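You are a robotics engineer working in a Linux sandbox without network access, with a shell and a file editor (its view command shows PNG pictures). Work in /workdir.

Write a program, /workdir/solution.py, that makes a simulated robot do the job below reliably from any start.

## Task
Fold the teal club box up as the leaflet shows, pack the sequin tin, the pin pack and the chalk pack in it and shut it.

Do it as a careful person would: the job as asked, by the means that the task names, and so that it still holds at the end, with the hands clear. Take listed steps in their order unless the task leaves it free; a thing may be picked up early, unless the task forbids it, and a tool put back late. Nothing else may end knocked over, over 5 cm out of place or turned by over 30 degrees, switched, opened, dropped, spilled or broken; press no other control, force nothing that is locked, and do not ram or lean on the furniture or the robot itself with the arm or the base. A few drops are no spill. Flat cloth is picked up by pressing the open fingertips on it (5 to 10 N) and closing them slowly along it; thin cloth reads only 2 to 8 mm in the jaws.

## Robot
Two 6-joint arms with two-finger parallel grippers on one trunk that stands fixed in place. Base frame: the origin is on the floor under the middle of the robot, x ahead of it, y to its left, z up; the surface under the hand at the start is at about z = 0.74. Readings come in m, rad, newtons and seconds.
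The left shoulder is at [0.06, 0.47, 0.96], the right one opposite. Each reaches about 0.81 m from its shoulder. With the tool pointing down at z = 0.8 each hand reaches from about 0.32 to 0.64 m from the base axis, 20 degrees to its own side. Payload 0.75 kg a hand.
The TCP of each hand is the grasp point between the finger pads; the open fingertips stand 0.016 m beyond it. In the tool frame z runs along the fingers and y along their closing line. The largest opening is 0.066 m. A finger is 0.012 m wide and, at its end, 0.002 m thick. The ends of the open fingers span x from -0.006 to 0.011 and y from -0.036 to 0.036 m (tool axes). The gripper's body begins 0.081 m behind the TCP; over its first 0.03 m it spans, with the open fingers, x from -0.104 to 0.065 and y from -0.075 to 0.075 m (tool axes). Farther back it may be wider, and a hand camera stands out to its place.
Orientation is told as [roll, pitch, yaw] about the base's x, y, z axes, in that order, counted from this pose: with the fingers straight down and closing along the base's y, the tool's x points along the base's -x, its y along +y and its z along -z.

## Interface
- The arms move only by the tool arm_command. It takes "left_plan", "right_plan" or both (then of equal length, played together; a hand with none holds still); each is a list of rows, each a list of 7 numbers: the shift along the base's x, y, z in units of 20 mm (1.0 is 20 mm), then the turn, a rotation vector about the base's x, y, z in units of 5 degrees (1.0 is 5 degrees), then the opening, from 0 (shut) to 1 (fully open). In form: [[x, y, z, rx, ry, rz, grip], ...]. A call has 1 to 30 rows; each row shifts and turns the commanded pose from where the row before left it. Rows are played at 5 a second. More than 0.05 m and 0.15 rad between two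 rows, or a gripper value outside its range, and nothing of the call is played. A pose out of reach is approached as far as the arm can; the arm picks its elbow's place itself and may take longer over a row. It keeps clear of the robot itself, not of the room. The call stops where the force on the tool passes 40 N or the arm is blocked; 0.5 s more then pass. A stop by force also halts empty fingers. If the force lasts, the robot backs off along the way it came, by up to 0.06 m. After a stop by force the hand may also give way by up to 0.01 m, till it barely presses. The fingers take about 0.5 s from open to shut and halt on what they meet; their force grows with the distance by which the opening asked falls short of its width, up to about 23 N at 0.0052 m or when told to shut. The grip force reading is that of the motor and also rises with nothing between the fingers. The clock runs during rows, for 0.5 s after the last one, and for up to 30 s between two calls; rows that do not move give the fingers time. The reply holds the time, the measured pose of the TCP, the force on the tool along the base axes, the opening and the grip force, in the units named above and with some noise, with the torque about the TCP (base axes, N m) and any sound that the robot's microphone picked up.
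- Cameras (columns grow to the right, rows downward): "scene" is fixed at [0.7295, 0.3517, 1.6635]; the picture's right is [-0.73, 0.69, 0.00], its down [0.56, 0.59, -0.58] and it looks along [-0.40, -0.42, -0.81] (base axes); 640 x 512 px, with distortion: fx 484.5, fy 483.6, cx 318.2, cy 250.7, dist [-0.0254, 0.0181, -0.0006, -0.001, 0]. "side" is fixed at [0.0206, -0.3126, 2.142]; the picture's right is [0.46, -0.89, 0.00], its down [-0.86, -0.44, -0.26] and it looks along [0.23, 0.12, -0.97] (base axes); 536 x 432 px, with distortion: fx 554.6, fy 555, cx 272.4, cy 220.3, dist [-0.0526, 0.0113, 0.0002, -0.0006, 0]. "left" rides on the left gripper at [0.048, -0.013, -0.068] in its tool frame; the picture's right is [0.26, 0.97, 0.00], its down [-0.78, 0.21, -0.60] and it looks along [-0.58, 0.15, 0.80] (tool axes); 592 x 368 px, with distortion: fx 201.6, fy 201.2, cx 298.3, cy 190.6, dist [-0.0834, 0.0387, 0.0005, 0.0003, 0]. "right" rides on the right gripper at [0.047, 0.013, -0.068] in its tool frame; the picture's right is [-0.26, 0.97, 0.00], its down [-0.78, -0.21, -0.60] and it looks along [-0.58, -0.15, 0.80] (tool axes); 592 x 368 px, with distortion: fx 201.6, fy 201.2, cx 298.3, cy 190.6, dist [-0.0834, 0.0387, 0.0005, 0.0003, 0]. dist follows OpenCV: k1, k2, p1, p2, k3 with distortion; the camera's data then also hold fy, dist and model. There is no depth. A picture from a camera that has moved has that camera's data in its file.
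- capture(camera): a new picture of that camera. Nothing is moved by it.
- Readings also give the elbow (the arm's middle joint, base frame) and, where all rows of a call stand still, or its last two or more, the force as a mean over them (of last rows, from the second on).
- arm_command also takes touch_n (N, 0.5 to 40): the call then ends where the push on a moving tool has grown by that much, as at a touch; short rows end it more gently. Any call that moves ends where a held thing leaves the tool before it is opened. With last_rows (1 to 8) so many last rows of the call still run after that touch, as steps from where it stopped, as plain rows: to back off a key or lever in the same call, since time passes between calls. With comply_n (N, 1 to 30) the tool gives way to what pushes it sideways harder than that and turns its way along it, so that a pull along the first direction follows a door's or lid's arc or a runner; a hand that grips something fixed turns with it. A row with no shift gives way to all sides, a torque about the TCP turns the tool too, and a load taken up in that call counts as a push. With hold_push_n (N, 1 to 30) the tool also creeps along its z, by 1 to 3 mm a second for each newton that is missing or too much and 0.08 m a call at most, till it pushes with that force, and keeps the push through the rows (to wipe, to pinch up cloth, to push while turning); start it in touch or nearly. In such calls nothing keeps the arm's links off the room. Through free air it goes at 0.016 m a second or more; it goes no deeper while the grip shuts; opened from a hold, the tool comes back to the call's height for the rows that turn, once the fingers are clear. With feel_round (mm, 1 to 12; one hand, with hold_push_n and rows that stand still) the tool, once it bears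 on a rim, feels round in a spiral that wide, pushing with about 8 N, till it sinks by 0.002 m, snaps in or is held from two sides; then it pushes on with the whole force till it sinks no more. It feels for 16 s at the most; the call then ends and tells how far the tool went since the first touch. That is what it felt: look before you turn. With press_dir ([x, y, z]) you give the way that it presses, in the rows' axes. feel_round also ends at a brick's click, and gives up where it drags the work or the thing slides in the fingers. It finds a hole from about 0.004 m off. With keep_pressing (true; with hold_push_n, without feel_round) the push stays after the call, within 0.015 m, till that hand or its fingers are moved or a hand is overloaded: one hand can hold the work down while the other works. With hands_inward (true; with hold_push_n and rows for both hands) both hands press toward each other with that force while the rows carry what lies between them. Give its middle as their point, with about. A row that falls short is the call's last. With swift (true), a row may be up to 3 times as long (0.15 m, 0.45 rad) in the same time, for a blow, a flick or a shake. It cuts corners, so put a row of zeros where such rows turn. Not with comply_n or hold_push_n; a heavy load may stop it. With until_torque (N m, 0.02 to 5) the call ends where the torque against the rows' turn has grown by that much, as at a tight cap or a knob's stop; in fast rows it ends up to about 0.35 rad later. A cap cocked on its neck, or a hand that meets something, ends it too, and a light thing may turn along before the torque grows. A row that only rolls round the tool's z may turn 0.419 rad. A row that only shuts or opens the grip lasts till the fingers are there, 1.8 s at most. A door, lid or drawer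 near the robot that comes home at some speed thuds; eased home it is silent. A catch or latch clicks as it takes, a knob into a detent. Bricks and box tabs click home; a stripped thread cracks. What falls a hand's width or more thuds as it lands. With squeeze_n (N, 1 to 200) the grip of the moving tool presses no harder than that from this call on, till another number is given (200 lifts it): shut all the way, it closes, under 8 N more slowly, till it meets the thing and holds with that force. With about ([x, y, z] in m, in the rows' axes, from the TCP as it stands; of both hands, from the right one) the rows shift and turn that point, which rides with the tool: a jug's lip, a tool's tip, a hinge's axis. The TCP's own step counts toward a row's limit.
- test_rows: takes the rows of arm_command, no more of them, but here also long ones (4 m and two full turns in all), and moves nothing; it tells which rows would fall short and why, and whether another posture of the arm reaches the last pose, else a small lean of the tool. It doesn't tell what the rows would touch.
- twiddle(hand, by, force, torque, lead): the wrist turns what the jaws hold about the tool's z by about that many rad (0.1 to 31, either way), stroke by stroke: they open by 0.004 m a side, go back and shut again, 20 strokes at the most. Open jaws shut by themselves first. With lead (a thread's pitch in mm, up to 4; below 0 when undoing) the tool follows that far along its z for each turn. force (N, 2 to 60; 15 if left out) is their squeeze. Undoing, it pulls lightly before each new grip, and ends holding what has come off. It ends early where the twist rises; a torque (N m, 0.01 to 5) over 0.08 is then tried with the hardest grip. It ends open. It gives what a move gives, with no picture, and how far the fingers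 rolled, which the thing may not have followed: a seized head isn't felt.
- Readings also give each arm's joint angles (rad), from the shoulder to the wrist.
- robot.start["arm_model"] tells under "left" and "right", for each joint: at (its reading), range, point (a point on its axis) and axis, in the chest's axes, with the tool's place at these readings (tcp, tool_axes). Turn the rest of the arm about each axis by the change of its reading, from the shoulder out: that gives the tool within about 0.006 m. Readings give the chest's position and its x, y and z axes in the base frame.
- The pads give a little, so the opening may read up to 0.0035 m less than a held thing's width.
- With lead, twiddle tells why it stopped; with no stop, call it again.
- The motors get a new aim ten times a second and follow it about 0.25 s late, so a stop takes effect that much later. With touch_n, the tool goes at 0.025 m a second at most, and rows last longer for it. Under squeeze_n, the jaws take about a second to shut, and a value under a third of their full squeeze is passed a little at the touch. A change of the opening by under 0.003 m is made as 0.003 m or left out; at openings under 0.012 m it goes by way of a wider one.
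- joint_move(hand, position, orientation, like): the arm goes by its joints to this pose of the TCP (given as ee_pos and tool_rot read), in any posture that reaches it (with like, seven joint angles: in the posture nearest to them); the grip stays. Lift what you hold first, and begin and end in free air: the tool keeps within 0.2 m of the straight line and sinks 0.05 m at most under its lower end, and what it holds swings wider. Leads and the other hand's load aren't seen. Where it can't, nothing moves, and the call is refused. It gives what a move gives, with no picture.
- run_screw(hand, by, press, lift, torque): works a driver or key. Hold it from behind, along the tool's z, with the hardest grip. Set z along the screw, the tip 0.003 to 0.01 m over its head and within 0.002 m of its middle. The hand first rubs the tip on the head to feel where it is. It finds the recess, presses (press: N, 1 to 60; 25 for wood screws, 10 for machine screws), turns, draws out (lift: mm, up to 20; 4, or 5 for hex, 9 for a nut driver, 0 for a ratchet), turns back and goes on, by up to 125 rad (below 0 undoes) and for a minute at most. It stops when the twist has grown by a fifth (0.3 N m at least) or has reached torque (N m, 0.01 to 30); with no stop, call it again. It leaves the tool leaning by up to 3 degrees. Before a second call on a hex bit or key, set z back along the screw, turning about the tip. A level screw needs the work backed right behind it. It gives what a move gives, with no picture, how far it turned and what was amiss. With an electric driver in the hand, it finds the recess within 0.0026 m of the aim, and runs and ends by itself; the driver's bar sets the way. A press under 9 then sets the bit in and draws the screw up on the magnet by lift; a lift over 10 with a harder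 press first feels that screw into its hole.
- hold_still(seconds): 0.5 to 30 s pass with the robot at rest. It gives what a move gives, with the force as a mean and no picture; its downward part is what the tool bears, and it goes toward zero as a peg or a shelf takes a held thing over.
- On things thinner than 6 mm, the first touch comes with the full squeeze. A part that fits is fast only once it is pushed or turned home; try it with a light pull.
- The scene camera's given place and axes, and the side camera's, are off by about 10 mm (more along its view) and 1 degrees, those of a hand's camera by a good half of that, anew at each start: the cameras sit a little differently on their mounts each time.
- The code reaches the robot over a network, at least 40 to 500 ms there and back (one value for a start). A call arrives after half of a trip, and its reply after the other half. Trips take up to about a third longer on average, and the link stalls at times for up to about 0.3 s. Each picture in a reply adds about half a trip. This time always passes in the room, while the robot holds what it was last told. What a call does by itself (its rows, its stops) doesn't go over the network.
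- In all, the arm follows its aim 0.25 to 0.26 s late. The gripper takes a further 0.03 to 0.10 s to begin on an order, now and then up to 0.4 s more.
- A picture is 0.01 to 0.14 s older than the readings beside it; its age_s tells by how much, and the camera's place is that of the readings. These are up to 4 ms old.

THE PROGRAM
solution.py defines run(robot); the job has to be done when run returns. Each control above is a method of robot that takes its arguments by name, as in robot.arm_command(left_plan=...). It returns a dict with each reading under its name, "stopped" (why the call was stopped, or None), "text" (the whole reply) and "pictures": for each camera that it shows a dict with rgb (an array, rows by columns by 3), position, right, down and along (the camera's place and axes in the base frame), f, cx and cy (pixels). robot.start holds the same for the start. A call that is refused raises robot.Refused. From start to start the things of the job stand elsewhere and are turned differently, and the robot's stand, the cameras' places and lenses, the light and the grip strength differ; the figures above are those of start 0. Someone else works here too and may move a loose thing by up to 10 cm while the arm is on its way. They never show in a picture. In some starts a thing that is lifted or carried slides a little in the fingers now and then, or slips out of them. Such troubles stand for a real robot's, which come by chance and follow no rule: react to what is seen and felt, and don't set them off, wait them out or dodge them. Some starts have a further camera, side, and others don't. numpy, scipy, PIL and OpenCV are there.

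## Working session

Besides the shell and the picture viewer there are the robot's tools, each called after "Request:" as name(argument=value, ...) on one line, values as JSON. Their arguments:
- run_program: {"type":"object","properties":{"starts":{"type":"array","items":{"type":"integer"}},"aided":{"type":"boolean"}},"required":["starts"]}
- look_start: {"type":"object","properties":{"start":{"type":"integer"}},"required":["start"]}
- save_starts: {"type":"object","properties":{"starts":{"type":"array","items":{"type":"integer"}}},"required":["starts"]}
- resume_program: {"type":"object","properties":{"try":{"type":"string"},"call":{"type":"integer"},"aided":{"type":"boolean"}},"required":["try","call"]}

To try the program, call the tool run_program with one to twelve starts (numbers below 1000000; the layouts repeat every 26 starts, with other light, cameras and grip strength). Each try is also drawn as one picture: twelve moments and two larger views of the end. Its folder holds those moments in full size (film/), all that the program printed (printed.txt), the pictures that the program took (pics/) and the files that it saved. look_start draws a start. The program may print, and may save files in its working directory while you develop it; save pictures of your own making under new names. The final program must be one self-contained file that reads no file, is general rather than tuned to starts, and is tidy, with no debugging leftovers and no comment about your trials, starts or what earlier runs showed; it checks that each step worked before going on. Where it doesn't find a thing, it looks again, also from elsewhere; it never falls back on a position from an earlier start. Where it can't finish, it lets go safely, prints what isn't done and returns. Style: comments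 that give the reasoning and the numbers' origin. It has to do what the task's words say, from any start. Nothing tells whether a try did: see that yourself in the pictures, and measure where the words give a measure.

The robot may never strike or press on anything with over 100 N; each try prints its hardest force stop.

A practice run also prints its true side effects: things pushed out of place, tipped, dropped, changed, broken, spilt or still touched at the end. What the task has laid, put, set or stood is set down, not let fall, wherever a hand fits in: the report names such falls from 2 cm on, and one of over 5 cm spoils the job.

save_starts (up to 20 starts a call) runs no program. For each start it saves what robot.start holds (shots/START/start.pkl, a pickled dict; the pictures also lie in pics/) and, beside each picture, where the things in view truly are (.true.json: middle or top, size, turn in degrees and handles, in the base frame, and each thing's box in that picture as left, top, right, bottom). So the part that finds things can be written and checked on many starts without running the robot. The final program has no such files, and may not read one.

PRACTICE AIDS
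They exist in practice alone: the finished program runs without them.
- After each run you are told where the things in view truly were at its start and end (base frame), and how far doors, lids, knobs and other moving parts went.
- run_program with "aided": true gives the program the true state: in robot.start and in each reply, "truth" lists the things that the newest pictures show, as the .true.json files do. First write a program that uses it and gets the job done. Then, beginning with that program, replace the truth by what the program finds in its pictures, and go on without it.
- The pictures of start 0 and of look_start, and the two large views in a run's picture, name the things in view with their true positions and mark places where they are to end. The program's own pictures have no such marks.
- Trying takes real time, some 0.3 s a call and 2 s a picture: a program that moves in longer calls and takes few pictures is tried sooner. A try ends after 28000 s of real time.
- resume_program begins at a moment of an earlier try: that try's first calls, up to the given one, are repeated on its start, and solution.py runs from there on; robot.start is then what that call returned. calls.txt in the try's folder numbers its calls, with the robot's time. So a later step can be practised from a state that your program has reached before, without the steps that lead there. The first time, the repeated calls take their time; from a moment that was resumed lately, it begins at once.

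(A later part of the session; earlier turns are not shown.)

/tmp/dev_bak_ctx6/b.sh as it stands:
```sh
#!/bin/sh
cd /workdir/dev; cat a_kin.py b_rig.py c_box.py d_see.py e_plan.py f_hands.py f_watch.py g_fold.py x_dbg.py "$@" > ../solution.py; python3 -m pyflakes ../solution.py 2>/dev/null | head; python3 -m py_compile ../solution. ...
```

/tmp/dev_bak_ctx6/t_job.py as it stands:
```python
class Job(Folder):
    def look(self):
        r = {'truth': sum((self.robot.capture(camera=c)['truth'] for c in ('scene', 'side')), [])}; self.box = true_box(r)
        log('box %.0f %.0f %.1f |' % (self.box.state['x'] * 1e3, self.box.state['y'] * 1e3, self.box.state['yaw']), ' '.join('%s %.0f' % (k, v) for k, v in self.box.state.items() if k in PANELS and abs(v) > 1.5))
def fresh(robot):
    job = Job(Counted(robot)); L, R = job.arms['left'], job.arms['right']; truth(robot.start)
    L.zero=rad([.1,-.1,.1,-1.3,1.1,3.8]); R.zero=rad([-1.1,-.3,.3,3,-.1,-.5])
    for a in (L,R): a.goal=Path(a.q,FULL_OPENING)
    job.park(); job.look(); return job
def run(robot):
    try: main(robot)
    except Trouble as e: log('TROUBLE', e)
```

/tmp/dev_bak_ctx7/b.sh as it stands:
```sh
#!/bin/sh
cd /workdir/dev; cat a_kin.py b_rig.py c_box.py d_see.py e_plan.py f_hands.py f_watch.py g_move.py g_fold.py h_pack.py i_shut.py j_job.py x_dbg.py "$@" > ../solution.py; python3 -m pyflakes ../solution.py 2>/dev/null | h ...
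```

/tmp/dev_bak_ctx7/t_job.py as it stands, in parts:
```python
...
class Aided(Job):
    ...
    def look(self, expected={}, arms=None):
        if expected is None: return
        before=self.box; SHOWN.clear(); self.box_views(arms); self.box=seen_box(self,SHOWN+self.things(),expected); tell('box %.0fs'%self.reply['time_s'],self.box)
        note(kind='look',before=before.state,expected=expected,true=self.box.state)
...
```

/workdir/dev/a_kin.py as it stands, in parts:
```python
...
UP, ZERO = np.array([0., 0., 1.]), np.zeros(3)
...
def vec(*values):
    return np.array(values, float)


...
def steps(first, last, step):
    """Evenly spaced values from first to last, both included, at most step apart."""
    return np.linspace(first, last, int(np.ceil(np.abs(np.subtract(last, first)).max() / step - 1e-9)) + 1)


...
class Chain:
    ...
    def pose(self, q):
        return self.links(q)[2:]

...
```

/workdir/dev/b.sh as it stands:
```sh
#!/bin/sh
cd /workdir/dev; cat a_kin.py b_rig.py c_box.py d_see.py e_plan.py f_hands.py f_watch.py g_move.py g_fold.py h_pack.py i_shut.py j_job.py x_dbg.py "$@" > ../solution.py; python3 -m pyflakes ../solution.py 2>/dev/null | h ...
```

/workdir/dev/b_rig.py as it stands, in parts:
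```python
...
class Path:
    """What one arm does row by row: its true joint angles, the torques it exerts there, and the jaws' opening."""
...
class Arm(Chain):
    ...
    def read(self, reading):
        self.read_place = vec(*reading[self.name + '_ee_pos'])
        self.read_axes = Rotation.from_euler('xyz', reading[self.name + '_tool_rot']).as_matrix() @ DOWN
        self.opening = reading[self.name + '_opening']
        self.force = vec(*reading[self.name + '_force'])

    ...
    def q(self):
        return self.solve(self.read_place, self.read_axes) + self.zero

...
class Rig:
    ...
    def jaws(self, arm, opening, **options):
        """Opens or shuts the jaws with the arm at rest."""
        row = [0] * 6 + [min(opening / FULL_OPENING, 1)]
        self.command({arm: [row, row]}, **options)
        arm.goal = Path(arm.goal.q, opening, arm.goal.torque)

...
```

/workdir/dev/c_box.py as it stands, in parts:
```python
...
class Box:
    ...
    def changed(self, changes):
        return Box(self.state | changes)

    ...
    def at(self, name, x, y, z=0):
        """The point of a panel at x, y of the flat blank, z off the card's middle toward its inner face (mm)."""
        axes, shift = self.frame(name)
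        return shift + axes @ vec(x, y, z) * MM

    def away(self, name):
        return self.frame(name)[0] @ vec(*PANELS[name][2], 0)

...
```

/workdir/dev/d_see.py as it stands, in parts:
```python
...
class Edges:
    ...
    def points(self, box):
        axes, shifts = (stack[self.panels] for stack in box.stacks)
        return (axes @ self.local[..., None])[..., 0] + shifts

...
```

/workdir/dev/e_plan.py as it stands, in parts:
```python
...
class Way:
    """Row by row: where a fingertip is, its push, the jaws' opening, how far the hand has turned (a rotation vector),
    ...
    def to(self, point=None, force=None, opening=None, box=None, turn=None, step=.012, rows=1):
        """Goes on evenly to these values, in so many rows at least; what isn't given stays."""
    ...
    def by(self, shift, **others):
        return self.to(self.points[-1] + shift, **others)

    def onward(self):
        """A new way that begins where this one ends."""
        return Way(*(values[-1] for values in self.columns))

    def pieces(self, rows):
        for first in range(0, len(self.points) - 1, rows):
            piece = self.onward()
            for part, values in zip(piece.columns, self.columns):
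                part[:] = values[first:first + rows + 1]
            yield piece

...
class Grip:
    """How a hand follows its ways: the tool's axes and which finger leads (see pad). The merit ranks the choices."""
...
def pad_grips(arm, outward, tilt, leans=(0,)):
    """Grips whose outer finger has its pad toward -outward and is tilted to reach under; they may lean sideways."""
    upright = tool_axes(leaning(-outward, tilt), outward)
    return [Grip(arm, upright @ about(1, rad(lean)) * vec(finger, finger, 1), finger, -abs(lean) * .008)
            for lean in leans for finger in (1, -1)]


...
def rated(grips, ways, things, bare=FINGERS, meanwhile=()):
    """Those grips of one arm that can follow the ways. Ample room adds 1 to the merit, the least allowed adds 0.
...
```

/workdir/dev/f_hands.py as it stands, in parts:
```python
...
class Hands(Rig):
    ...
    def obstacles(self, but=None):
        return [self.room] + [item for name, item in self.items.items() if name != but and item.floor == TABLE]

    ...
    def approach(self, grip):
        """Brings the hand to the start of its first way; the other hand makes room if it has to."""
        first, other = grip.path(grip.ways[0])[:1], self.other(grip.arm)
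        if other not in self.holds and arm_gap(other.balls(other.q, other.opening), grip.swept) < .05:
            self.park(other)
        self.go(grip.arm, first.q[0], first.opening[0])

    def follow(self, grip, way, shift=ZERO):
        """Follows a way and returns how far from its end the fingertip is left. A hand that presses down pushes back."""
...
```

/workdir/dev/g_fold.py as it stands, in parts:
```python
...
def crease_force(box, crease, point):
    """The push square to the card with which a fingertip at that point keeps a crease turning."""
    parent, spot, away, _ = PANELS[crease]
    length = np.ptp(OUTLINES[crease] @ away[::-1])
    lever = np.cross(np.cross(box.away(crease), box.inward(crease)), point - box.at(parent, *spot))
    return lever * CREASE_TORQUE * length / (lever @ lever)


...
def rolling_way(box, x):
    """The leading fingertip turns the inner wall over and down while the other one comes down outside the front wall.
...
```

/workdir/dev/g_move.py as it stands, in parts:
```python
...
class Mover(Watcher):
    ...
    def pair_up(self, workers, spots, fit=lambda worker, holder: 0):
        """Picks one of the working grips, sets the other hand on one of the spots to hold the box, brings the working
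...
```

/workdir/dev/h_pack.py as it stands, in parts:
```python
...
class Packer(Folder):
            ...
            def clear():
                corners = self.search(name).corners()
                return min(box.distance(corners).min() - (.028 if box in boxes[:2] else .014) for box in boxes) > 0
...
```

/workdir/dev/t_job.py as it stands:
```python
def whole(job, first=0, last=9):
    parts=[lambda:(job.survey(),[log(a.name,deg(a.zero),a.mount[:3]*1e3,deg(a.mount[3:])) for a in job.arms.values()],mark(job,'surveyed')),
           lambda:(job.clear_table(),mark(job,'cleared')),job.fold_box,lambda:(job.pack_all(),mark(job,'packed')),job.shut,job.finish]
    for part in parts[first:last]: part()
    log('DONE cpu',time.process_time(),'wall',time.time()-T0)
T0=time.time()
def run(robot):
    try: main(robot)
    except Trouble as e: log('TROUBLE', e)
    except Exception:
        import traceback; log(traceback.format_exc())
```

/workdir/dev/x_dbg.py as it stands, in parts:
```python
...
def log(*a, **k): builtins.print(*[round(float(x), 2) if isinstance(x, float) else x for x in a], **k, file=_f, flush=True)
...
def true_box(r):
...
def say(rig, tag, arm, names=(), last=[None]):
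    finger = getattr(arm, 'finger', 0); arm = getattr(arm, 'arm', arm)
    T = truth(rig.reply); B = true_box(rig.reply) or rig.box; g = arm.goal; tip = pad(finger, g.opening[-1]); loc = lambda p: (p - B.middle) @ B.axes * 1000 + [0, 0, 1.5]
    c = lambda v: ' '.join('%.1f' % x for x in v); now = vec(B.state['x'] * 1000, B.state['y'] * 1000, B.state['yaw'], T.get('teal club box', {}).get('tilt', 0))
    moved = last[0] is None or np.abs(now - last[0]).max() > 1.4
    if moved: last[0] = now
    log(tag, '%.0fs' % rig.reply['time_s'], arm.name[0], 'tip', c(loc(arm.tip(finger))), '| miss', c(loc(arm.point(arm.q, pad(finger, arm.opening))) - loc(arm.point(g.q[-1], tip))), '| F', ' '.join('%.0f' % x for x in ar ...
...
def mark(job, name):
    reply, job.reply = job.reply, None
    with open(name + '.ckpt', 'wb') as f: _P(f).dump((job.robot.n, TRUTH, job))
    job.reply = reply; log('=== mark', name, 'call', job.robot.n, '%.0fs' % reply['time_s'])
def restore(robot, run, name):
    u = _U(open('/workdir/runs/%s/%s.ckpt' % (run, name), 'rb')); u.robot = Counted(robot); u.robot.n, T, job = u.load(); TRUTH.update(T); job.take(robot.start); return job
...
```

```bash
cd /workdir/dev; cat h_pack.py i_shut.py; grep -n "pinched\|pressed\|square\|^box" ../runs/062_start110/out.txt | sed -n 10,40p | cut -c1-260
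```

```text
# ---------------------------------------------------------------- packing

SQUEEZE = 9     # N; light cartons are spoilt by a hard grip
# Where the things go in the box (mm), long sides along x. This leaves room for the fingers, the wings and the flap.
PLACES = {'sequin tin': (-38, 22), 'pin pack': (33, 26), 'chalk pack': (0, -28)}


class Packer(Folder):

    def item_grips(self, arm, item, lean, yaws, opening):
        """Grips across an item's width, leaning along its length, with the fingertips 5 mm over its floor."""
        foot = vec(*item.pose[:2], item.floor + .005)
        way = Way(self.box, foot + UP * .08, opening).to(foot + UP * .02).to(foot, step=.005)
        grips = [Grip(arm, tool_axes(leaning(level(yaw), lean), level(yaw + 90)), 0, -abs(lean) * .012) for yaw in yaws]
        return rated(grips, [way], self.obstacles(item.name))

    def carrying_grips(self, item, goals):
        """The best grips to take an item and to set it down, and at which of the goals. The lean is the same in both."""
        choices, width = [], item.size[1]
        self.room.free_spots.append(item.pose[:2])
        turns = range(0, 360, 20 if item.round and item.floor == TABLE else 180)
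        for arm, lean in product(self.arms.values(), range(-40, 41, 10)):
            picks = self.item_grips(arm, item, lean, item.pose[2] + vec(*turns), FULL_OPENING if item.floor == TABLE else width + .01)
            for goal in goals if picks else ():
                places = self.item_grips(arm, goal, lean, goal.pose[2] + vec(0, 180), width + .008)
                choices += [(pick, place, goal) for pick, place in product(picks, places)]
        if not choices:
            raise Trouble(f'no hand can take the {item.name} to its place')
        return max(choices, key=lambda choice: choice[0].merit + choice[1].merit)

    def carry(self, name, goals):
        """Takes an item to one of the goals. It is looked at once more from just above, as it may have been moved."""
        self.let_go()
        for _ in range(6):
            item = self.search(name)
            pick, place, goal = self.carrying_grips(item, goals)
            arm, width = pick.arm, item.size[1]
            self.approach(pick)
            self.settle(arm)
            del self.items[name]
            self.notice([self.view(arm.name)])
            if name in self.items and item.offset(self.items[name]) < .003:
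                break
        else:
            raise Trouble(f'the {name} is not where it was seen')
        if self.follow(pick, pick.ways[0])[2] > .005:
            raise Trouble(f'the fingers do not get round the {name}')
        self.jaws(arm, 0, squeeze_n=SQUEEZE)
        self.jaws(arm, 0)
        say(self, 'grip %s %.1f %.1f' % (name, arm.opening * 1e3, self.reply[arm.name + '_finger_force']), pick)
        del self.items[name]
        if abs(arm.opening - width) > .006:
            raise Trouble(f'the {name} is not gripped across its width')
        here, axes = arm.pose(arm.q)
        arm.load = (item.corners() - here) @ axes
        try:
            self.follow(pick, Way(self.box, pick.ways[0].points[-1], width).by(UP * .02, step=.005).by(UP * .06))
            self.view(arm.name)  # DEBUG
            self.set_down(place, goal)
        except Trouble:
            if arm.load is not None and arm.opening > width - .008:
                self.set_down(pick, item, True)
            raise

    def set_down(self, grip, goal, anyhow=False):
        arm, width, (top, *_, foot) = grip.arm, goal.size[1], grip.ways[0].points
        if norm(arm.tip() - top) > .02:
            if anyhow:
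                self.go(arm, arm.postures(vec(*arm.tip()[:2], max(arm.tip()[2], top[2])), arm.pose(arm.q)[1], 0), width)
            if arm_gap(self.other(arm).balls(self.other(arm).q, FULL_OPENING), grip.swept) < .05:
                self.park(self.other(arm))
            self.go(arm, arm.postures(top, grip.axes, 0), width)
        self.settle(arm)
        if arm.opening < width - .008:
            raise Trouble(f'the {goal.name} slipped out of the fingers')
        if goal.floor > TABLE and not anyhow:
            self.confirm(arm)
        down = Way(self.box, top, width).to(foot + UP * .02).to(foot, step=.004).to(force=-UP * 3, rows=2).to(rows=2)
        miss = self.follow(grip, down)
        say(self, 'down', grip)
        if miss[2] > .009 and not anyhow:
            raise Trouble(f'the {goal.name} does not reach the floor')
        arm.load = None
        self.jaws(arm, width + .008)
        self.follow(grip, Way(self.box, grip.tip(), width + .008).to(foot + UP * .025, step=.006).to(top))
        self.jaws(arm, FULL_OPENING, squeeze_n=ANY_SQUEEZE)
        self.notice([self.view(arm.name)])

    def set_aside(self, name, wanted, boxes):
        """Puts an item on bare table near the wanted place and clear of the boxes."""
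        item, others = self.search(name), self.obstacles(name)
        spots = np.array(list(product(steps(.36, .58, .01), steps(-.62, .62, .01), [TABLE])))
        gaps = [box.distance(spots) - .07 for box in boxes] + [other.distance(spots) - .065 for other in others]
        spots = spots[(np.min(gaps, axis=0) > 0) & self.bare(spots, item)]
        if not len(spots):
            raise Trouble(f'there is no room for the {name}')
        spots = spots[np.argsort(norm(spots - wanted, axis=1))[:21:10]]
        self.carry(name, [Item(name, (*spot[:2], yaw)) for spot in spots for yaw in (0, 30, -30)])

    def clear_table(self):
        """Finds the items and takes them out of the way of the flat blank and of the hands that work round it."""
        for name in SIZES:
            self.search(name)
        poses = [self.stage_pose(stage) for stage in ('sides', 'front', 'lid')]
        boxes = [self.box.changed(dict(zip(POSE, pose))) for pose in poses[:2]] + self.underway(poses[0])[::2]
        for name in SIZES:
            def clear():
                corners = self.search(name).corners()
                return min(box.distance(corners).min() - (.028 if box in boxes[:2] else .014) for box in boxes) > 0
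            self.until(clear, lambda: self.set_aside(name, self.items[name].middle, boxes), {}, f'the {name} is in the way')

    def packed(self, name):
        """Whether an item lies in the box, with room round it for the wings and the flap."""
        item = self.search(name)
        x, y, _ = ((item.corners() - self.box.middle) @ self.box.axes).T / MM
        return np.abs(x).max() < 77 and -65 < y.min() and y.max() < 76 and item.floor < TABLE + .008

    def pack(self, name):
        def step():
            self.bring(self.stage_pose('shut'), 1 if self.setbacks else 2)
            x, y = PLACES[name]
            spot = self.box.at('base', x if self.lid_left else -x, y)
            goals = [Item(name, (*spot[:2], self.box.pose[2]), TABLE + CARD)]
            try:
                self.carrying_grips(self.search(name), goals)
            except Trouble:
                self.set_aside(name, vec(.42, np.copysign(.36, self.items[name].pose[1]), TABLE), [self.box])
            self.carry(name, goals)
        self.until(lambda: self.packed(name), step, {}, f'the {name} is not in the box', 5)


# ---------------------------------------------------------------- shutting

HALF_SHUT = 155     # degrees of the back wall's and the lid's creases together; the flap is then just over the front wall
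SHUT = {'back': 89, 'lid': 93, 'flap': 86}


def lid_turn(box):
    return box.state['back'] + box.state['lid']


def closing_way(box):
    """The shut fingers push on the lid's outer face. The back wall turns first, till the back ears stop it; the push
    moves toward the hinge meanwhile, so that the wall is upright before the wings come down past those ears."""
    first, out, way = min(lid_turn(box), HALF_SHUT - 6), box.axes[:, 1], None
    for total in steps(first, HALF_SHUT, 3):
        back = np.interp(total, [first, max(118, first + 5)], [box.state['back'], 91])
        bent = box.changed({'back': back, 'lid': total - min(back, 90)})
        point = bent.at('lid', 0, 284 - np.interp(total, [22, 38, 50, 80, 118, 160], [12, 28, 30, 45, 85, 90]), -3.5)
        if not way:
            way = Way(box, point + out * .05 + UP * np.interp(total, [90, 150], [.01, .05])).to(point + out * .01, step=.01)
        way.to(point, crease_force(bent, 'back' if back < 90 else 'lid', point), box=bent,
               turn=box.axes[:, 0] * rad(np.interp(total, [110, 180], [0, 5])))
    return way


def stopping_grips(arm, box, wall, things):
    """Grips whose open fingertips stand just off the front or the back wall, so that the box cannot slide that way."""
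    sign, height = (1, 42) if wall == 'back' else (-1, 32)
    out, spot = box.axes[:, 1] * sign, box.at('base', 0, 85 * sign, height)
    way = Way(box, spot + out * .03 + UP * .06, FULL_OPENING).to(spot + out * .015).to(spot + out * .0045, step=.003).to(rows=2)
    return rated([Grip(arm, tool_axes(leaning(-out, tilt), box.axes[:, 0] * way_round), 0, -abs(tilt - 40) * .01)
                  for tilt in (20, 30, 40, 50) for way_round in (1, -1)], [way], things)


def tucking_ways(box):
    """The jaws straddle the lid's front corner, one fingertip on the lid and the leading one 28 mm down the flap.
    They take the lid over, push the flap in past upright, and lower it inside the front wall."""
    out, span = box.axes[:, 1], .052

    def straddling(gape, flap, back):
        bent = box.changed({'back': back, 'lid': 180 - back - gape, 'flap': flap})
        point = bent.at('flap', 0, 310.5, -1.5)
        tilt = deg(np.arcsin((point - bent.at('lid', 0, 282.5, -1.5)) @ bent.inward('lid') / span)) - gape
        return bent, point, box.axes[:, 0] * rad(tilt - 15)

    gape, flap, back = 180 - lid_turn(box), box.state['flap'], box.state['back']
    bent, point, turn = straddling(gape, flap, back)
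    point = point + bent.away('lid') * .006
    take = Way(box, point - out * .02 + UP * .06, span, turn=turn).to(point + UP * .012).to(point, step=.004)
    bent, point, turn = straddling(gape - 4, flap, back)
    take.to(point + bent.away('lid') * .004, -UP * 1.5, turn=turn, step=.004).to(rows=2)
    push = take.onward()
    for angles in np.linspace((gape - 4, flap, back), (20, 112, 87), 10):
        bent, point, turn = straddling(*angles)
        push.to(point, out * np.interp(angles[1] - flap, [0, 25], [1, 3]) - UP * 1.5, box=bent, turn=turn)
    lower = push.to(rows=2).onward()
    for gape in steps(20, 11.5, 1.5):
        bent, point, turn = straddling(gape, 112 - (20 - gape) * .7, 87)
        lower.to(point, (out - UP) * 2.5, box=bent, turn=turn)
    return [take, push, lower]


def pressing_way(box, grip):
    """For the fingertip on the lid, after the tuck: the hand turns about it, which lifts the other one out of the box,
    and it presses the lid home."""
    last = grip.ways[-1]
    point = grip.arm.point(grip.path(last).q[-1], pad(-grip.finger, last.openings[-1]))
    way = Way(box, point, last.openings[-1], -UP * 2.5, last.turns[-1]).to(turn=box.axes[:, 0] * rad(-23), opening=.062, rows=8)
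    way.to(vec(*point[:2], TABLE + .051), -UP * 6, step=.003).to(force=-UP * 13, rows=3).to(rows=3)
    return way.by(UP * .003, force=ZERO, rows=3).by(UP * .02, step=.004).by(UP * .06)


class Shutter(Packer):

    def set_stop(self, grip):
        self.approach(grip)
        self.follow(grip, grip.ways[0])
        self.holds[grip.arm] = None
        say(self, 'stop', grip)

    def close_lid(self):
        box, out, things = self.box, self.box.axes[:, 1], self.obstacles()
        sweep = closing_way(box)
        tuck = best(rated(pad_grips(self.front_hand, -out, 15), tucking_ways(sweep.boxes[-1])[:1], things), 'the flap')
        pushers = rated([Grip(self.lid_hand, tool_axes(leaning(-out, 50), box.axes[:, 0]) @ about(2, rad(roll)))
                         for roll in range(0, 360, 90)], [sweep], things)
        for grip in pushers:
            grip.merit += crowding(arm_gap(grip.swept[-1], tuck.swept))
        pusher, stop = best_pair(pushers, stopping_grips(self.front_hand, box, 'front', things))
        self.set_stop(stop)
        self.approach(pusher)
        self.confirm(pusher.arm)
        for piece in sweep.pieces(12):
            self.follow(pusher, piece)
            say(self, 'sweep', pusher, ['back', 'lid', 'flap'])
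            if norm(pusher.arm.force) > 18:
                raise Trouble('the lid jams')
        self.holds[pusher.arm], self.box = None, sweep.boxes[-1]
        self.follow(stop, stop.ways[0].onward().by(UP * .01 - out * .04).by(UP * .05 - out * .03))
        self.look({'back': 90, 'lid': 64, 'flap': box.state['flap']}, [stop.arm] * 2)

        box, out = self.box, self.box.axes[:, 1]
        if lid_turn(box) < HALF_SHUT - 14:
            raise Trouble('the lid has not come over')
        take, push, lower = ways = tucking_ways(box)
        tuck = best(rated(pad_grips(self.front_hand, -out, 15), ways, things), 'the flap')
        self.approach(tuck)
        self.follow(tuck, take)
        say(self, 'take', tuck)
        self.holds[tuck.arm] = None
        self.follow(pusher, sweep.onward().by((UP + out) * .02, force=ZERO).by(out * .07 + UP * .02))
        stop = best(stopping_grips(self.lid_hand, box, 'back', things), 'the back wall')
        self.set_stop(stop)
        for way in push, lower:
            self.follow(tuck, way)
            say(self, 'tuck', tuck)
        self.follow(Grip(tuck.arm, tuck.axes, -tuck.finger), pressing_way(box, tuck))
        self.follow(stop, stop.ways[0].onward().by(out * .03).by(UP * .06))
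        self.holds.clear()
        self.box = box.changed(SHUT)

    def press_lid(self):
        spot = self.box.at('lid', 0, 265, -1.5)
        way = Way(self.box, spot + UP * .06).to(spot + UP * .005).to(vec(*spot[:2], TABLE + .051), -UP * 6, step=.003)
        way.to(force=-UP * 16, rows=3).to(rows=3).by(UP * .003, force=ZERO, rows=3).by(UP * .06)
        grip = best([grip for arm in self.arms.values() for grip in rated(tip_grips(arm, spot, TILTS), [way], [])], 'the lid')
        self.approach(grip)
        self.confirm(grip.arm)
        self.follow(grip, way)

    def shut(self):
        def step():
            if lid_turn(self.box) > 167:
                return self.press_lid()
            if lid_turn(self.box) < 25:
                self.fold_back()
            self.bring(self.stage_pose('shut'))
            self.close_lid()
        self.until(lambda: lid_turn(self.box) > 176.5, step, SHUT, 'the lid does not stay shut', 5)
84:box c208 489s q88 398 -63 0.6 (-4 0 0.0) ls 73 lbe 87
90:box c225 538s q85 399 -64 0.6 (-5 0 -0.1) rs 77 rfe 73
98:box c240 580s q85 399 -64 0.6 (-4 1 0.1) ls 71 lfe 94/81
107:box c262 652s q86 401 -64 0.8 (-4 1 0.1) front 59/52 top 0/9 inner 0 lfe 94/81
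111:square 673s r tip 83.0 -42.7 37.4 | miss 0.7 0.5 -1.7 | F 6 1 -2 | 92.0
112:square 675s r tip 101.7 -44.1 84.4 | miss -0.9 -1.3 1.0 | F 0 1 -1 | 87.9
116:square 697s l tip -89.6 47.7 36.2 | miss 0.8 2.1 -2.8 | F -4 1 -2 | 92.0
117:square 699s l tip -112.8 45.5 82.8 | miss -0.1 0.1 0.8 | F -0 -0 -1 | 86.1
119:box c285 716s q87 400 -65 0.3 (-5 0 -0.3) front 57/50 top 0/9 rs 88 rfe 86 ls 86 lfe 85
123:pinched 21.5 741s r tip -7.8 -59.8 10.7 | miss -2.8 14.5 1.7 | F -2 -0 10 | 88.7 88.9 73.6
124:pressed 750s r tip -8.0 -58.5 81.6 | miss -9.8 12.6 -12.8 | F 2 10 -12 | 88.6 65.2 99.5 | box 400.4 -71.0 -1.2 14.0
128:box c304 761s q76 404 -86 -0.8 (-3 -12 -0.5) front 74/53 top 80/53 inner 101/58 rs 89 rfe 90/86 rbe 3/90 rw 35/0 ls 85/89 lfe 90/84 lbe 29/88
132:square 790s r tip -90.0 -56.6 39.2 | miss 3.5 -2.4 0.1 | F -2 0 -0 | 91.9 | box 409.2 -74.0 1.3 0.0
133:square 792s r tip -108.3 -54.6 86.2 | miss -0.3 -1.0 -0.1 | F -1 0 -1 | 86.1
137:box c318 805s q71 406 -73 1.8 (-3 1 0.4) front 29/45 top 94/52 inner 100/58 rfe 100/84 rbe 89 rw 20/0 ls 85 lfe 100/83 lbe 87
146:box c334 844s q79 410 -36 3.6 (-4 -0 0.2) front 56 top 94/46 inner 18/51 rs 85 rfe 88/84 rw 5/0 ls 84 lfe 88/83
152:box c347 881s q88 398 -61 1.4 (-4 -0 0.1) top 66/46 inner 25/51 rw 0 lfe 76/84
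156:square 905s r tip 83.1 -43.0 39.1 | miss 0.4 1.6 0.1 | F 6 0 -2 | 92.0
157:square 907s r tip 97.2 -43.4 87.2 | miss -0.2 0.7 1.0 | F 1 1 -0 | 87.9
161:square 925s l tip -89.4 47.1 36.7 | miss 0.4 3.1 -2.3 | F -4 1 -2 | 91.9
162:square 927s l tip -103.5 43.9 88.1 | miss 0.1 -0.1 1.5 | F -0 -0 -1 | 86.1
164:box c371 944s q88 398 -61 1.1 (-4 0 0.1) top 59/46 inner 34/51 rs 89 ls 86 lfe 76/84
169:pinched 0.0 970s r tip -2.3 -86.0 7.4 | miss 3.9 -9.8 -1.5 | F -3 -5 9 | 1.3 95.8 88.6
170:pressed 979s r tip -6.1 -79.1 94.3 | miss 0.2 -0.6 -0.2 | F 0 -0 -2 | 11.2 86.0 90.8
172:box c391 990s q88 401 -58 2.0 (-3 1 0.1) front 13 top 93/86 inner 78/91 rs 85 rfe 91 ls 70 lfe 86
176:square 1014s r tip 83.0 -41.1 38.2 | miss -0.4 2.4 -0.8 | F 7 1 1 | 91.9
177:square 1016s r tip 98.0 -42.7 87.5 | miss 0.1 0.8 1.2 | F 0 -0 -2 | 90.6
181:square 1040s l tip -92.1 47.0 37.8 | miss -2.9 1.7 -1.3 | F -5 1 -3 | 87.6
182:square 1043s l tip -110.8 43.3 83.7 | miss 1.6 -1.9 2.4 | F 0 -0 -1 | 73.0
184:box c414 1054s q86 400 -58 1.9 (-4 0 0.1) top 95/85 inner 77/91 rs 84 ls 72 lfe 92
188:pinched 0.0 1080s r tip -4.1 -128.9 3.7 | miss 17.9 -46.5 -5.1 | F -2 -19 8 | -0.0 118.0 49.6 | box 415.0 -48.8 6.3 0.0
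```

```bash
cd /workdir/runs; grep -H "^pinched\|^pressed" 05[5-9]*/out.txt 06*/out.txt | sed 's/\/out.txt//; s/| miss [^|]*//' | cut -c1-170 | tail -70
```

```text
061_start0:pinched 22.7 854s l tip -0.0 -63.9 11.7 | F 1 -3 11 | 88.7 94.4 65.4
061_start0:pressed 864s l tip 1.0 -78.5 94.5 | F -1 -0 -1 | 53.9 54.4 38.9
061_start23:pinched 8.2 631s r tip -2.4 -70.3 9.3 | F -2 -1 11 | 90.0 71.5 108.7
061_start23:pressed 640s r tip -1.6 -78.1 93.9 | F -0 1 -2 | 89.5 80.5 98.6
061_start9:pinched 8.2 673s r tip -4.0 -74.8 8.2 | F -4 -4 10 | 90.0 72.7 107.6 | box 400.2 -64.4 0.9 0.0
061_start9:pressed 682s r tip -3.7 -77.5 94.9 | F 0 0 -2 | 89.5 81.4 97.7 heard: click, click
062_start104:pinched 8.2 885s l tip 6.6 -76.2 9.4 | F 2 -2 10 | 90.1 72.2 108.0
062_start104:pressed 894s l tip 6.2 -79.9 94.3 | F 1 -1 -2 | 89.5 80.8 98.3 heard: click, click
062_start108:pinched 23.4 793s l tip 3.1 -60.1 12.1 | F 3 -1 12 | 88.7 95.6 63.9
062_start108:pressed 802s l tip 3.5 -56.9 79.0 | F -2 9 -16 | 88.7 78.5 89.5 | box 395.2 73.0 -177.9 19.0
062_start110:pinched 21.5 741s r tip -7.8 -59.8 10.7 | F -2 -0 10 | 88.7 88.9 73.6
062_start110:pressed 750s r tip -8.0 -58.5 81.6 | F 2 10 -12 | 88.6 65.2 99.5 | box 400.4 -71.0 -1.2 14.0
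062_start110:pinched 0.0 970s r tip -2.3 -86.0 7.4 | F -3 -5 9 | 1.3 95.8 88.6
062_start110:pressed 979s r tip -6.1 -79.1 94.3 | F 0 -0 -2 | 11.2 86.0 90.8
062_start110:pinched 0.0 1080s r tip -4.1 -128.9 3.7 | F -2 -19 8 | -0.0 118.0 49.6 | box 415.0 -48.8 6.3 0.0
062_start110:pressed 1090s r tip -4.8 -91.8 88.2 | F 5 0 -8 | 60.1 47.4 47.8 | box 408.6 -53.8 2.6 13.0
062_start116:pinched 21.8 786s r tip -4.8 -58.8 10.3 | F -2 -1 7 | 88.7 90.0 71.9
062_start116:pinched 8.6 895s r tip -7.1 -71.9 6.9 | F -3 -2 9 | 90.0 71.9 108.3 | box 404.4 -60.4 1.0 0.0
062_start116:pressed 904s r tip -4.5 -74.3 94.6 | F 0 0 -1 | 89.4 83.1 96.0 heard: click, click
062_start119:pinched 8.0 1055s r tip -1.1 -76.2 10.0 | F -3 -3 11 | 90.0 69.6 110.5
062_start119:pressed 1064s r tip -1.5 -79.0 95.1 | F -1 -0 -2 | 89.7 69.7 108.2
062_start119:pinched 8.0 1220s r tip 2.5 -76.7 7.5 | F -2 -2 7 | 90.0 69.9 110.3
062_start119:pressed 1229s r tip 2.4 -80.0 94.5 | F -0 -0 -2 | 89.7 69.7 108.3
062_start119:pinched 8.0 1304s r tip 1.6 -76.9 7.2 | F -1 -2 8 | 90.0 70.0 110.1
062_start119:pressed 1314s r tip 1.6 -79.4 95.2 | F -1 0 -0 | 89.4 85.8 93.3 heard: click, click
062_start123:pinched 8.4 860s l tip 10.9 -81.0 9.1 | F 3 -3 10 | 90.0 72.3 108.0
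062_start123:pressed 869s l tip 10.6 -84.7 95.6 | F 0 0 -1 | 89.5 80.5 98.5 heard: click, click
```

```bash
cd /workdir/runs; grep -H "^pinched" 0[2-5]*/out.txt | sed 's/\/out.txt//; s/| miss [^|]*//' | cut -c1-130 | tail -40; grep -B12 -A1 "^pinched" 062_start123/out.txt | cut -c1-200;  grep -B12 -A1 "^pinched" 062_start108/out.txt | cut -c1-200 | head -20
```

```text
square 794s r tip 92.4 42.3 35.9 | miss 0.5 4.3 -3.2 | F 5 1 -1 | 92.0
square 797s r tip 113.8 39.0 82.3 | miss -0.0 0.7 -0.0 | F -0 0 -1 | 86.2
pair 23 1120 1.82 left 0.92 0.9 42.95
confirm 0 48
hold 807s r tip 41.4 3.7 3.8 | miss -0.4 0.5 0.8 | F 0 0 25 |  | box 403.2 60.0 178.7 0.0
square 814s l tip -78.3 -52.3 37.8 | miss 1.6 -0.1 -1.2 | F -5 2 -3 | 92.0
square 817s l tip -102.7 -53.0 84.5 | miss 0.3 -0.7 3.1 | F -0 0 -1 | 86.2
fit 403 443 {}
box c304 830s q91 396 67 -179.8 (-6 6 1.0) top 0/10 rs 87 ls 86 lfe 84
pair 2 315 1.15 left 1.0 0.15 53.22
confirm 0 45
hold 841s r tip 7.4 50.1 3.4 | miss 1.1 0.3 0.5 | F 0 -2 20 |  | box 402.8 61.8 179.3 0.0
pinched 8.4 860s l tip 10.9 -81.0 9.1 | miss 2.1 -0.6 0.2 | F 3 -3 10 | 90.0 72.3 108.0
pressed 869s l tip 10.6 -84.7 95.6 | miss 1.7 -2.0 1.1 | F 0 0 -1 | 89.5 80.5 98.5 heard: click, click
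square 724s r tip 109.8 46.4 79.5 | miss 0.3 1.1 -2.1 | F 0 1 -2 | 86.2
pair 23 1157 1.86 left 0.92 0.94 41.1
confirm 0 18
hold 741s r tip 36.0 11.6 4.2 | miss -0.0 1.2 1.2 | F -0 1 22 | 
square 748s l tip -85.3 -43.5 38.1 | miss -0.4 1.4 -0.9 | F -6 2 -4 | 92.0
square 751s l tip -107.5 -44.3 84.2 | miss 0.3 0.6 2.6 | F 1 1 -2 | 86.5
fit 539 640 {'left front ear': (11, 29)}
fit 542 642 {}
box c290 759s q84 397 66 179.4 (-0 1 0.1) top 4/10 rs 86 ls 88 lfe 85
pair 2 321 1.16 left 1.0 0.16 53.21
confirm 0 25
hold 772s r tip -0.1 58.1 3.7 | miss -1.0 2.4 0.7 | F 2 3 22 |  | box 398.6 66.6 179.0 0.0
pinched 23.4 793s l tip 3.1 -60.1 12.1 | miss 1.5 13.8 3.1 | F 3 -1 12 | 88.7 95.6 63.9
pressed 802s l tip 3.5 -56.9 79.0 | miss 9.0 13.4 -15.3 | F -2 9 -16 | 88.7 78.5 89.5 | box 395.2 73.0 -177.9 19.0
```

```bash
cd /workdir/dev; cat >> x_dbg.py <<'E'
def resume(robot, run, name, changes={}, look=True):
    job = restore(robot, run, name); job.holds.clear(); B = true_box(robot.start)
    for arm in job.arms.values(): arm.aim, arm.aim_doubt, arm.goal, arm.trim = (arm.read_place, arm.read_axes), vec(1, 1), Path(arm.q, arm.opening), np.zeros(6)
    job.box = job.box.changed(changes)
    if look: job.look()
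    return job
def queued():
    lines = open('/workdir/dev/queue.txt').read().split('\n'); open('/workdir/dev/queue.txt', 'w').write('\n'.join(lines[1:])); log('Q', lines[0]); return eval(lines[0])
E
cat > t_roll.py <<'E'
def rolled(box, angle):
    top = min(angle * .6, 70)
    return box.changed({'front': 89, 'top': top, 'inner': angle - top})
def new_way(box, x, d=173, last=120, T=2.5):
    def tip(bent): return bent.at('inner', x, -d, -1.5)
    forward, rest = box.axes[:, 1], box.state['top'] + box.state['inner']
    way = Way(box, tip(box) - forward * .035 + UP * .05, .06).by(-UP * .05)
    for angle in steps(box.state['front'] - 8, 88, 5):
        bent = box.changed({'front': angle})
        way.to(tip(bent), crease_force(bent, 'front', tip(bent)) * (angle > box.state['front']), box=bent)
    for angle in steps(rest, last, 7):
        bent = rolled(box, angle)
        way.to(tip(bent), crease_force(bent, 'inner', tip(bent)) * (UP if angle > 90 else .85) - bent.away('inner') * np.interp(angle, [30, 60, 100], [0, T, 0]), box=bent)
    outside = rolled(box, 0).at('front', x, -110, -1.5)
    gap = (way.points[-1] - outside) @ forward
    close = way.onward().to(opening=gap + .002, rows=3)
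    for g in steps(gap, .008, .003)[1:]:
        close.to(way.points[-1] + forward * (g - gap), -UP * 3, max(g - .003, 0))
    return way, close
def main(robot):
    run, changes, v = queued()
    job = resume(robot, run, 'ears', changes); self = job; box = job.box; N = ['front', 'top', 'inner']
    log(list(job.reply))
    ways = new_way(box, 0, **v) if v is not None else [rolling_way(box, 0)]
    workers = rated(pad_grips(self.front_hand, box.axes[:, 1], 0), ways, self.obstacles())
    worker, _ = self.pair_up(workers, [('base', x, y) for x in (-25, 0, 25) for y in (30, 55)])
    self.approach(worker)
    for way in ways:
        for piece in way.pieces(4):
            self.follow(worker, piece); say(self, 'roll %.1f' % (worker.arm.opening * 1e3), worker, N)
    self.jaws(worker.arm, 0); self.jaws(worker.arm, 0)
    say(self, 'pinched %.1f' % (worker.arm.opening * 1e3), worker, N)
    mark(job, 'pinched')
E
./b.sh t_job.py t_roll.py
C="{'front':51,'top':10,'right side':86,'left side':88}"
printf "%s\n" "'062_start108',$C,None" "'062_start108',$C,{}" > queue.txt; grep -n "^29[0-2]\b" ../runs/062_start108/calls.txt | cut -c1-150
```

```text
290:290 759.8 s capture
291:291 769.4 s arm_command
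292:292 769.6 s capture
```

Request:
resume_program(try="062_start108", call=290, aided=true)

```text
start 108: the program ran to its end; ended at 802 s after 24 calls; force stops 0; side effects: club box is still touched; club box front is still touched; club box inner is still touched; picture: runs/063_start108/film.png
truly, at the start (base frame, m): teal club box middle [0.447, -0.112, 0.741], turned 143.0 degrees; sequin tin middle [0.52, -0.375, 0.75], turned -26.0 degrees; teal club box inside top [0.446, -0.113, 0.743], turned 143.0 degrees; pin pack middle [0.369, -0.485, 0.75], turned 110.0 degrees; chalk pack middle [0.461, 0.226, 0.749], turned -76.0 degrees; teal club box right side middle [0.359, -0.045, 0.741], turned to 0.0 degrees (shut 90.0, open 0.0); teal club box left lid wing middle [0.4, -0.339, 0.741], turned to 0.0 degrees (shut 90.0, open 0.0); teal club box lid middle [0.322, -0.276, 0.741], turned to 0.0 degrees (shut 90.0, open 0.0); teal club box right back ear middle [0.295, -0.129, 0.741], turned to 0.0 degrees (shut 90.0, open 0.0); teal club box right front ear middle [0.424, 0.041, 0.741], turned to -0.0 degrees (shut 90.0, open 0.0); teal club box lid flap middle [0.264, -0.352, 0.741], turned to 0.0 degrees (shut 90.0, open 0.0); teal club box back wall middle [0.383, -0.196, 0.741], turned to -0.0 degrees (shut 90.0, open 0.0); teal club box left back ear middle [0.471, -0.262, 0.741], turned to 0.0 degrees (shut 90.0, open 0.0); teal club box right lid wing middle [0.24, -0.218, 0.741], turned to 0.0 degrees (shut 90.0, open 0.0); teal club box front wall middle [0.511, -0.028, 0.741], turned to -0.0 degrees (shut 90.0, open 0.0); teal club box wall top middle [0.527, -0.006, 0.741], turned to -0.0 degrees (shut 90.0, open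 0.0)
truly, at the end (base frame, m): teal club box middle [0.398, 0.066, 0.741], turned 179.0 degrees; sequin tin middle [0.52, -0.375, 0.75], turned -26.0 degrees; teal club box inside top [0.398, 0.064, 0.743], turned 179.0 degrees; pin pack middle [0.369, -0.485, 0.75], turned 110.0 degrees; chalk pack middle [0.494, 0.321, 0.749], turned -180.0 degrees; teal club box inner wall middle [0.399, 0.133, 0.767], turned to 68.1 degrees (shut 90.0, open 0.0); teal club box front wall middle [0.399, 0.148, 0.766], turned to 88.8 degrees (shut 90.0, open 0.0); teal club box wall top middle [0.399, 0.145, 0.789], turned to 92.5 degrees (shut 90.0, open 0.0); teal club box back wall middle [0.397, -0.04, 0.741], turned to 0.0 degrees (shut 90.0, open 0.0); teal club box right front ear middle [0.342, 0.145, 0.765], turned to 89.6 degrees (shut 90.0, open 0.0); teal club box right back ear middle [0.338, -0.012, 0.765], turned to 89.5 degrees (shut 90.0, open 0.0); teal club box left back ear middle [0.456, -0.014, 0.765], turned to 88.7 degrees (shut 90.0, open 0.0); teal club box left front ear middle [0.456, 0.143, 0.765], turned to 89.6 degrees (shut 90.0, open 0.0); teal club box right side middle [0.312, 0.067, 0.766], turned to 90.3 degrees (shut 90.0, open 0.0); teal club box left side middle [0.484, 0.064, 0.766], turned to 90.4 degrees (shut 90.0, open 0.0); teal club box lid middle [0.395, -0.141, 0.742], turned to -0.0 degrees (shut 90.0, open 0.0)
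truly, parts that move: teal club box right side turns from 90 (shut) to 0 (open) degrees: 0 at the start, 0 to 147.8 on the way, 90.3 at the end; teal club box left lid wing turns from 90 (shut) to 0 (open) degrees: 0 at the start, 0 to 0.1 on the way, 0.1 at the end; teal club box lid turns from 90 (shut) to 0 (open) degrees: 0 at the start, 0 to 0.1 on the way, -0 at the end; teal club box right back ear turns from 90 (shut) to 0 (open) degrees: 0 at the start, -32.3 to 158.8 on the way, 89.5 at the end; teal club box right front ear turns from 90 (shut) to 0 (open) degrees: -0 at the start, -32.4 to 151 on the way, 89.6 at the end; teal club box lid flap turns from 90 (shut) to 0 (open) degrees: 0 at the start, 0 to 0 on the way, 0 at the end; teal club box back wall turns from 90 (shut) to 0 (open) degrees: -0 at the start, -0 to 0.2 on the way, 0 at the end; teal club box left back ear turns from 90 (shut) to 0 (open) degrees: 0 at the start, -41.1 to 155.9 on the way, 88.7 at the end
```

Request:
resume_program(try="062_start108", call=290, aided=true)

```text
start 108: the program ran to its end; ended at 802 s after 26 calls; force stops 0; side effects: club box is still touched; club box front is still touched; club box inner is still touched; picture: runs/064_start108/film.png
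truly, at the start (base frame, m): teal club box middle [0.447, -0.112, 0.741], turned 143.0 degrees; sequin tin middle [0.52, -0.375, 0.75], turned -26.0 degrees; teal club box inside top [0.446, -0.113, 0.743], turned 143.0 degrees; pin pack middle [0.369, -0.485, 0.75], turned 110.0 degrees; chalk pack middle [0.461, 0.226, 0.749], turned -76.0 degrees; teal club box right side middle [0.359, -0.045, 0.741], turned to 0.0 degrees (shut 90.0, open 0.0); teal club box left lid wing middle [0.4, -0.339, 0.741], turned to 0.0 degrees (shut 90.0, open 0.0); teal club box lid middle [0.322, -0.276, 0.741], turned to 0.0 degrees (shut 90.0, open 0.0); teal club box right back ear middle [0.295, -0.129, 0.741], turned to 0.0 degrees (shut 90.0, open 0.0); teal club box right front ear middle [0.424, 0.041, 0.741], turned to -0.0 degrees (shut 90.0, open 0.0); teal club box lid flap middle [0.264, -0.352, 0.741], turned to 0.0 degrees (shut 90.0, open 0.0); teal club box back wall middle [0.383, -0.196, 0.741], turned to -0.0 degrees (shut 90.0, open 0.0); teal club box left back ear middle [0.471, -0.262, 0.741], turned to 0.0 degrees (shut 90.0, open 0.0); teal club box right lid wing middle [0.24, -0.218, 0.741], turned to 0.0 degrees (shut 90.0, open 0.0); teal club box front wall middle [0.511, -0.028, 0.741], turned to -0.0 degrees (shut 90.0, open 0.0); teal club box wall top middle [0.527, -0.006, 0.741], turned to -0.0 degrees (shut 90.0, open 0.0)
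truly, at the end (base frame, m): teal club box middle [0.398, 0.065, 0.742], turned 179.0 degrees; sequin tin middle [0.52, -0.375, 0.75], turned -26.0 degrees; teal club box inside top [0.398, 0.064, 0.743], turned 179.0 degrees; pin pack middle [0.369, -0.485, 0.75], turned 110.0 degrees; chalk pack middle [0.494, 0.321, 0.749], turned -180.0 degrees; teal club box wall top middle [0.399, 0.144, 0.789], turned to 96.6 degrees (shut 90.0, open 0.0); teal club box inner wall middle [0.399, 0.132, 0.767], turned to 62.4 degrees (shut 90.0, open 0.0); teal club box front wall middle [0.399, 0.148, 0.766], turned to 88.7 degrees (shut 90.0, open 0.0); teal club box back wall middle [0.396, -0.04, 0.741], turned to 0.1 degrees (shut 90.0, open 0.0); teal club box right front ear middle [0.342, 0.145, 0.766], turned to 89.6 degrees (shut 90.0, open 0.0); teal club box right back ear middle [0.338, -0.012, 0.765], turned to 89.5 degrees (shut 90.0, open 0.0); teal club box left back ear middle [0.456, -0.014, 0.765], turned to 88.7 degrees (shut 90.0, open 0.0); teal club box left front ear middle [0.456, 0.143, 0.766], turned to 89.6 degrees (shut 90.0, open 0.0); teal club box right side middle [0.311, 0.066, 0.766], turned to 90.4 degrees (shut 90.0, open 0.0); teal club box left side middle [0.484, 0.064, 0.766], turned to 90.5 degrees (shut 90.0, open 0.0); teal club box lid middle [0.395, -0.141, 0.741], turned to -0.0 degrees (shut 90.0, open 0.0)
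truly, parts that move: teal club box right side turns from 90 (shut) to 0 (open) degrees: 0 at the start, 0 to 90.5 on the way, 90.4 at the end; teal club box left lid wing turns from 90 (shut) to 0 (open) degrees: 0 at the start, 0 to 0.1 on the way, 0.1 at the end; teal club box lid turns from 90 (shut) to 0 (open) degrees: 0 at the start, 0 to 0 on the way, -0 at the end; teal club box right back ear turns from 90 (shut) to 0 (open) degrees: 0 at the start, 0 to 89.5 on the way, 89.5 at the end; teal club box right front ear turns from 90 (shut) to 0 (open) degrees: -0 at the start, -0 to 95.3 on the way, 89.6 at the end; teal club box lid flap turns from 90 (shut) to 0 (open) degrees: 0 at the start, 0 to 0 on the way, 0 at the end; teal club box back wall turns from 90 (shut) to 0 (open) degrees: -0 at the start, -0 to 0.1 on the way, 0.1 at the end; teal club box left back ear turns from 90 (shut) to 0 (open) degrees: 0 at the start, 0 to 88.7 on the way, 88.7 at the end
```

```bash
cd /workdir/runs; grep -v "^fit\|^pair\|^confirm" 063_start108/out.txt | cut -c1-330;  grep  "^roll\|^pinch" 064_start108/out.txt | cut -c1-200
```

```text
Q '062_start108',{'front':51,'top':10,'right side':86,'left side':88},None
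box c252 762s q84 397 66 179.4 (-1 1 0.1) front 58/52 top 0/10 rs 86 rfe 86 rbe 85/90 ls 87 lfe 86 lbe 89
item cha 36 [493. 319.   3.] [ -1.  -2. 183.] 0
['stopped', 'text', 'time_s', 'left_ee_pos', 'left_tool_rot', 'left_force', 'left_torque', 'left_opening', 'left_finger_force', 'left_joint angles', 'left_elbow', 'right_ee_pos', 'right_tool_rot', 'right_force', 'right_torque', 'right_opening', 'right_finger_force', 'right_joint angles', 'right_elbow', "right joints allow a turn
hold 776s r tip 1.2 55.9 3.7 | miss 0.6 1.5 0.7 | F 2 4 22 |  | box 397.8 65.2 179.3 0.0
roll 49.9 786s l tip 1.2 -164.4 78.7 | miss -0.1 -1.5 -2.4 | F -1 -0 2 | 51.6 9.6 1.4
roll 49.6 787s l tip 0.3 -141.5 63.7 | miss -0.9 -4.4 -0.4 | F 1 -2 2 | 58.0 11.0 2.2
roll 49.8 788s l tip 2.2 -111.2 77.5 | miss 1.0 2.3 -1.2 | F 2 -2 -0 | 74.7 10.9 2.1
roll 49.8 790s l tip 3.7 -85.0 83.1 | miss 2.7 1.4 -1.7 | F 1 -2 1 | 87.9 11.7 2.5
roll 49.3 791s l tip 6.1 -69.0 82.5 | miss 5.2 4.5 -1.1 | F 2 -5 2 | 90.6 21.0 8.1
roll 49.6 793s l tip 6.1 -57.2 73.2 | miss 5.2 2.7 -3.2 | F 2 -3 6 | 90.7 42.3 12.1
roll 50.1 794s l tip 5.8 -50.2 58.2 | miss 5.0 0.8 -5.9 | F 2 0 5 | 90.7 70.5 12.1
roll 49.8 796s l tip 5.8 -50.1 42.1 | miss 4.8 -1.8 -7.3 | F 2 -0 6 | 90.6 97.5 13.0
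roll 42.1 797s l tip 5.0 -51.8 31.9 | miss 3.9 0.7 -4.1 | F 1 1 7 | 90.6 98.5 32.3
roll 33.1 799s l tip 5.4 -55.0 23.0 | miss 4.3 4.4 -1.7 | F 0 2 5 | 90.5 98.4 47.4
roll 33.1 800s l tip 4.3 -55.2 10.1 | miss 3.2 4.3 1.1 | F 1 2 3 | 90.5 98.1 56.8
pinched 23.6 802s l tip 4.3 -59.9 9.8 | miss 3.0 15.7 0.8 | F 2 -1 10 | 88.7 92.7 67.9
=== mark pinched call 270 802s
roll 60.0 783s l tip 0.9 -167.3 86.9 | miss -0.1 -1.3 -1.7 | F -1 -0 2 | 51.6 9.6 1.4
roll 59.1 785s l tip 1.5 -146.2 71.1 | miss 0.6 -4.9 0.1 | F 4 -4 5 | 51.7 9.8 1.4
roll 59.8 786s l tip 1.6 -115.6 85.4 | miss 0.8 1.5 -0.5 | F 2 -2 -0 | 70.4 10.0 1.4
roll 59.8 788s l tip 3.3 -88.2 91.1 | miss 2.5 1.5 -1.5 | F 1 -2 1 | 84.5 11.4 2.2
roll 59.5 789s l tip 4.7 -68.6 90.0 | miss 4.0 3.1 -1.5 | F 1 -4 0 | 90.6 17.7 6.3
roll 59.7 791s l tip 4.9 -53.5 79.1 | miss 4.1 1.5 -3.5 | F 2 -3 4 | 90.7 38.2 12.8
roll 60.1 792s l tip 4.5 -44.5 61.9 | miss 3.8 -0.6 -5.3 | F 2 -0 4 | 90.7 65.7 12.8
roll 59.8 794s l tip 4.3 -44.3 41.9 | miss 3.6 -3.7 -6.9 | F 1 -0 4 | 90.6 90.0 18.5
roll 60.0 795s l tip 3.8 -44.6 31.6 | miss 3.1 -0.8 -3.9 | F 0 1 6 | 90.7 98.3 25.1
roll 34.9 796s l tip 4.0 -48.6 30.1 | miss 3.3 -1.9 -5.3 | F 3 -2 3 | 90.6 98.1 30.7
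roll 24.1 798s l tip 3.7 -59.0 30.6 | miss 2.9 -0.6 -4.8 | F -2 2 -0 | 90.5 98.0 45.6
roll 16.9 799s l tip 4.0 -66.4 30.9 | miss 3.2 3.8 -4.6 | F -3 5 -1 | 89.6 97.1 60.5
roll 16.6 800s l tip 3.8 -67.4 31.1 | miss 3.0 8.6 -4.4 | F -4 5 1 | 88.7 97.0 61.8
pinched 16.5 802s l tip 4.0 -67.6 31.3 | miss 3.3 10.9 -4.2 | F -3 6 -0 | 88.7 96.6 62.4
```

```bash
cd /workdir/dev; cat > t_roll2.py <<'E'
def main(robot):
    job = restore(robot, '063_start108', 'pinched'); self = job; box = job.box; N = ['front', 'top', 'inner']
    arm = job.front_hand; worker = Grip(arm, arm.pose(arm.goal.q[-1])[1]); out = -box.axes[:, 1]
    way = Way(box, worker.tip())
    for pull, lift in queued():
        way = way.onward().to(force=out * pull + UP * lift, rows=3).to(rows=3)
        self.follow(worker, way); say(self, 'p%d l%d %.1f %.1f' % (pull, lift, arm.opening * 1e3, self.reply[arm.name + '_finger_force']), worker, N)
        if arm.opening < .011: break
E
./b.sh t_job.py t_roll2.py
printf "%s\n" "[(0,0),(0,4),(0,8),(6,8),(12,8),(18,8),(24,8)]" > queue.txt
```

```text
(no output)
```

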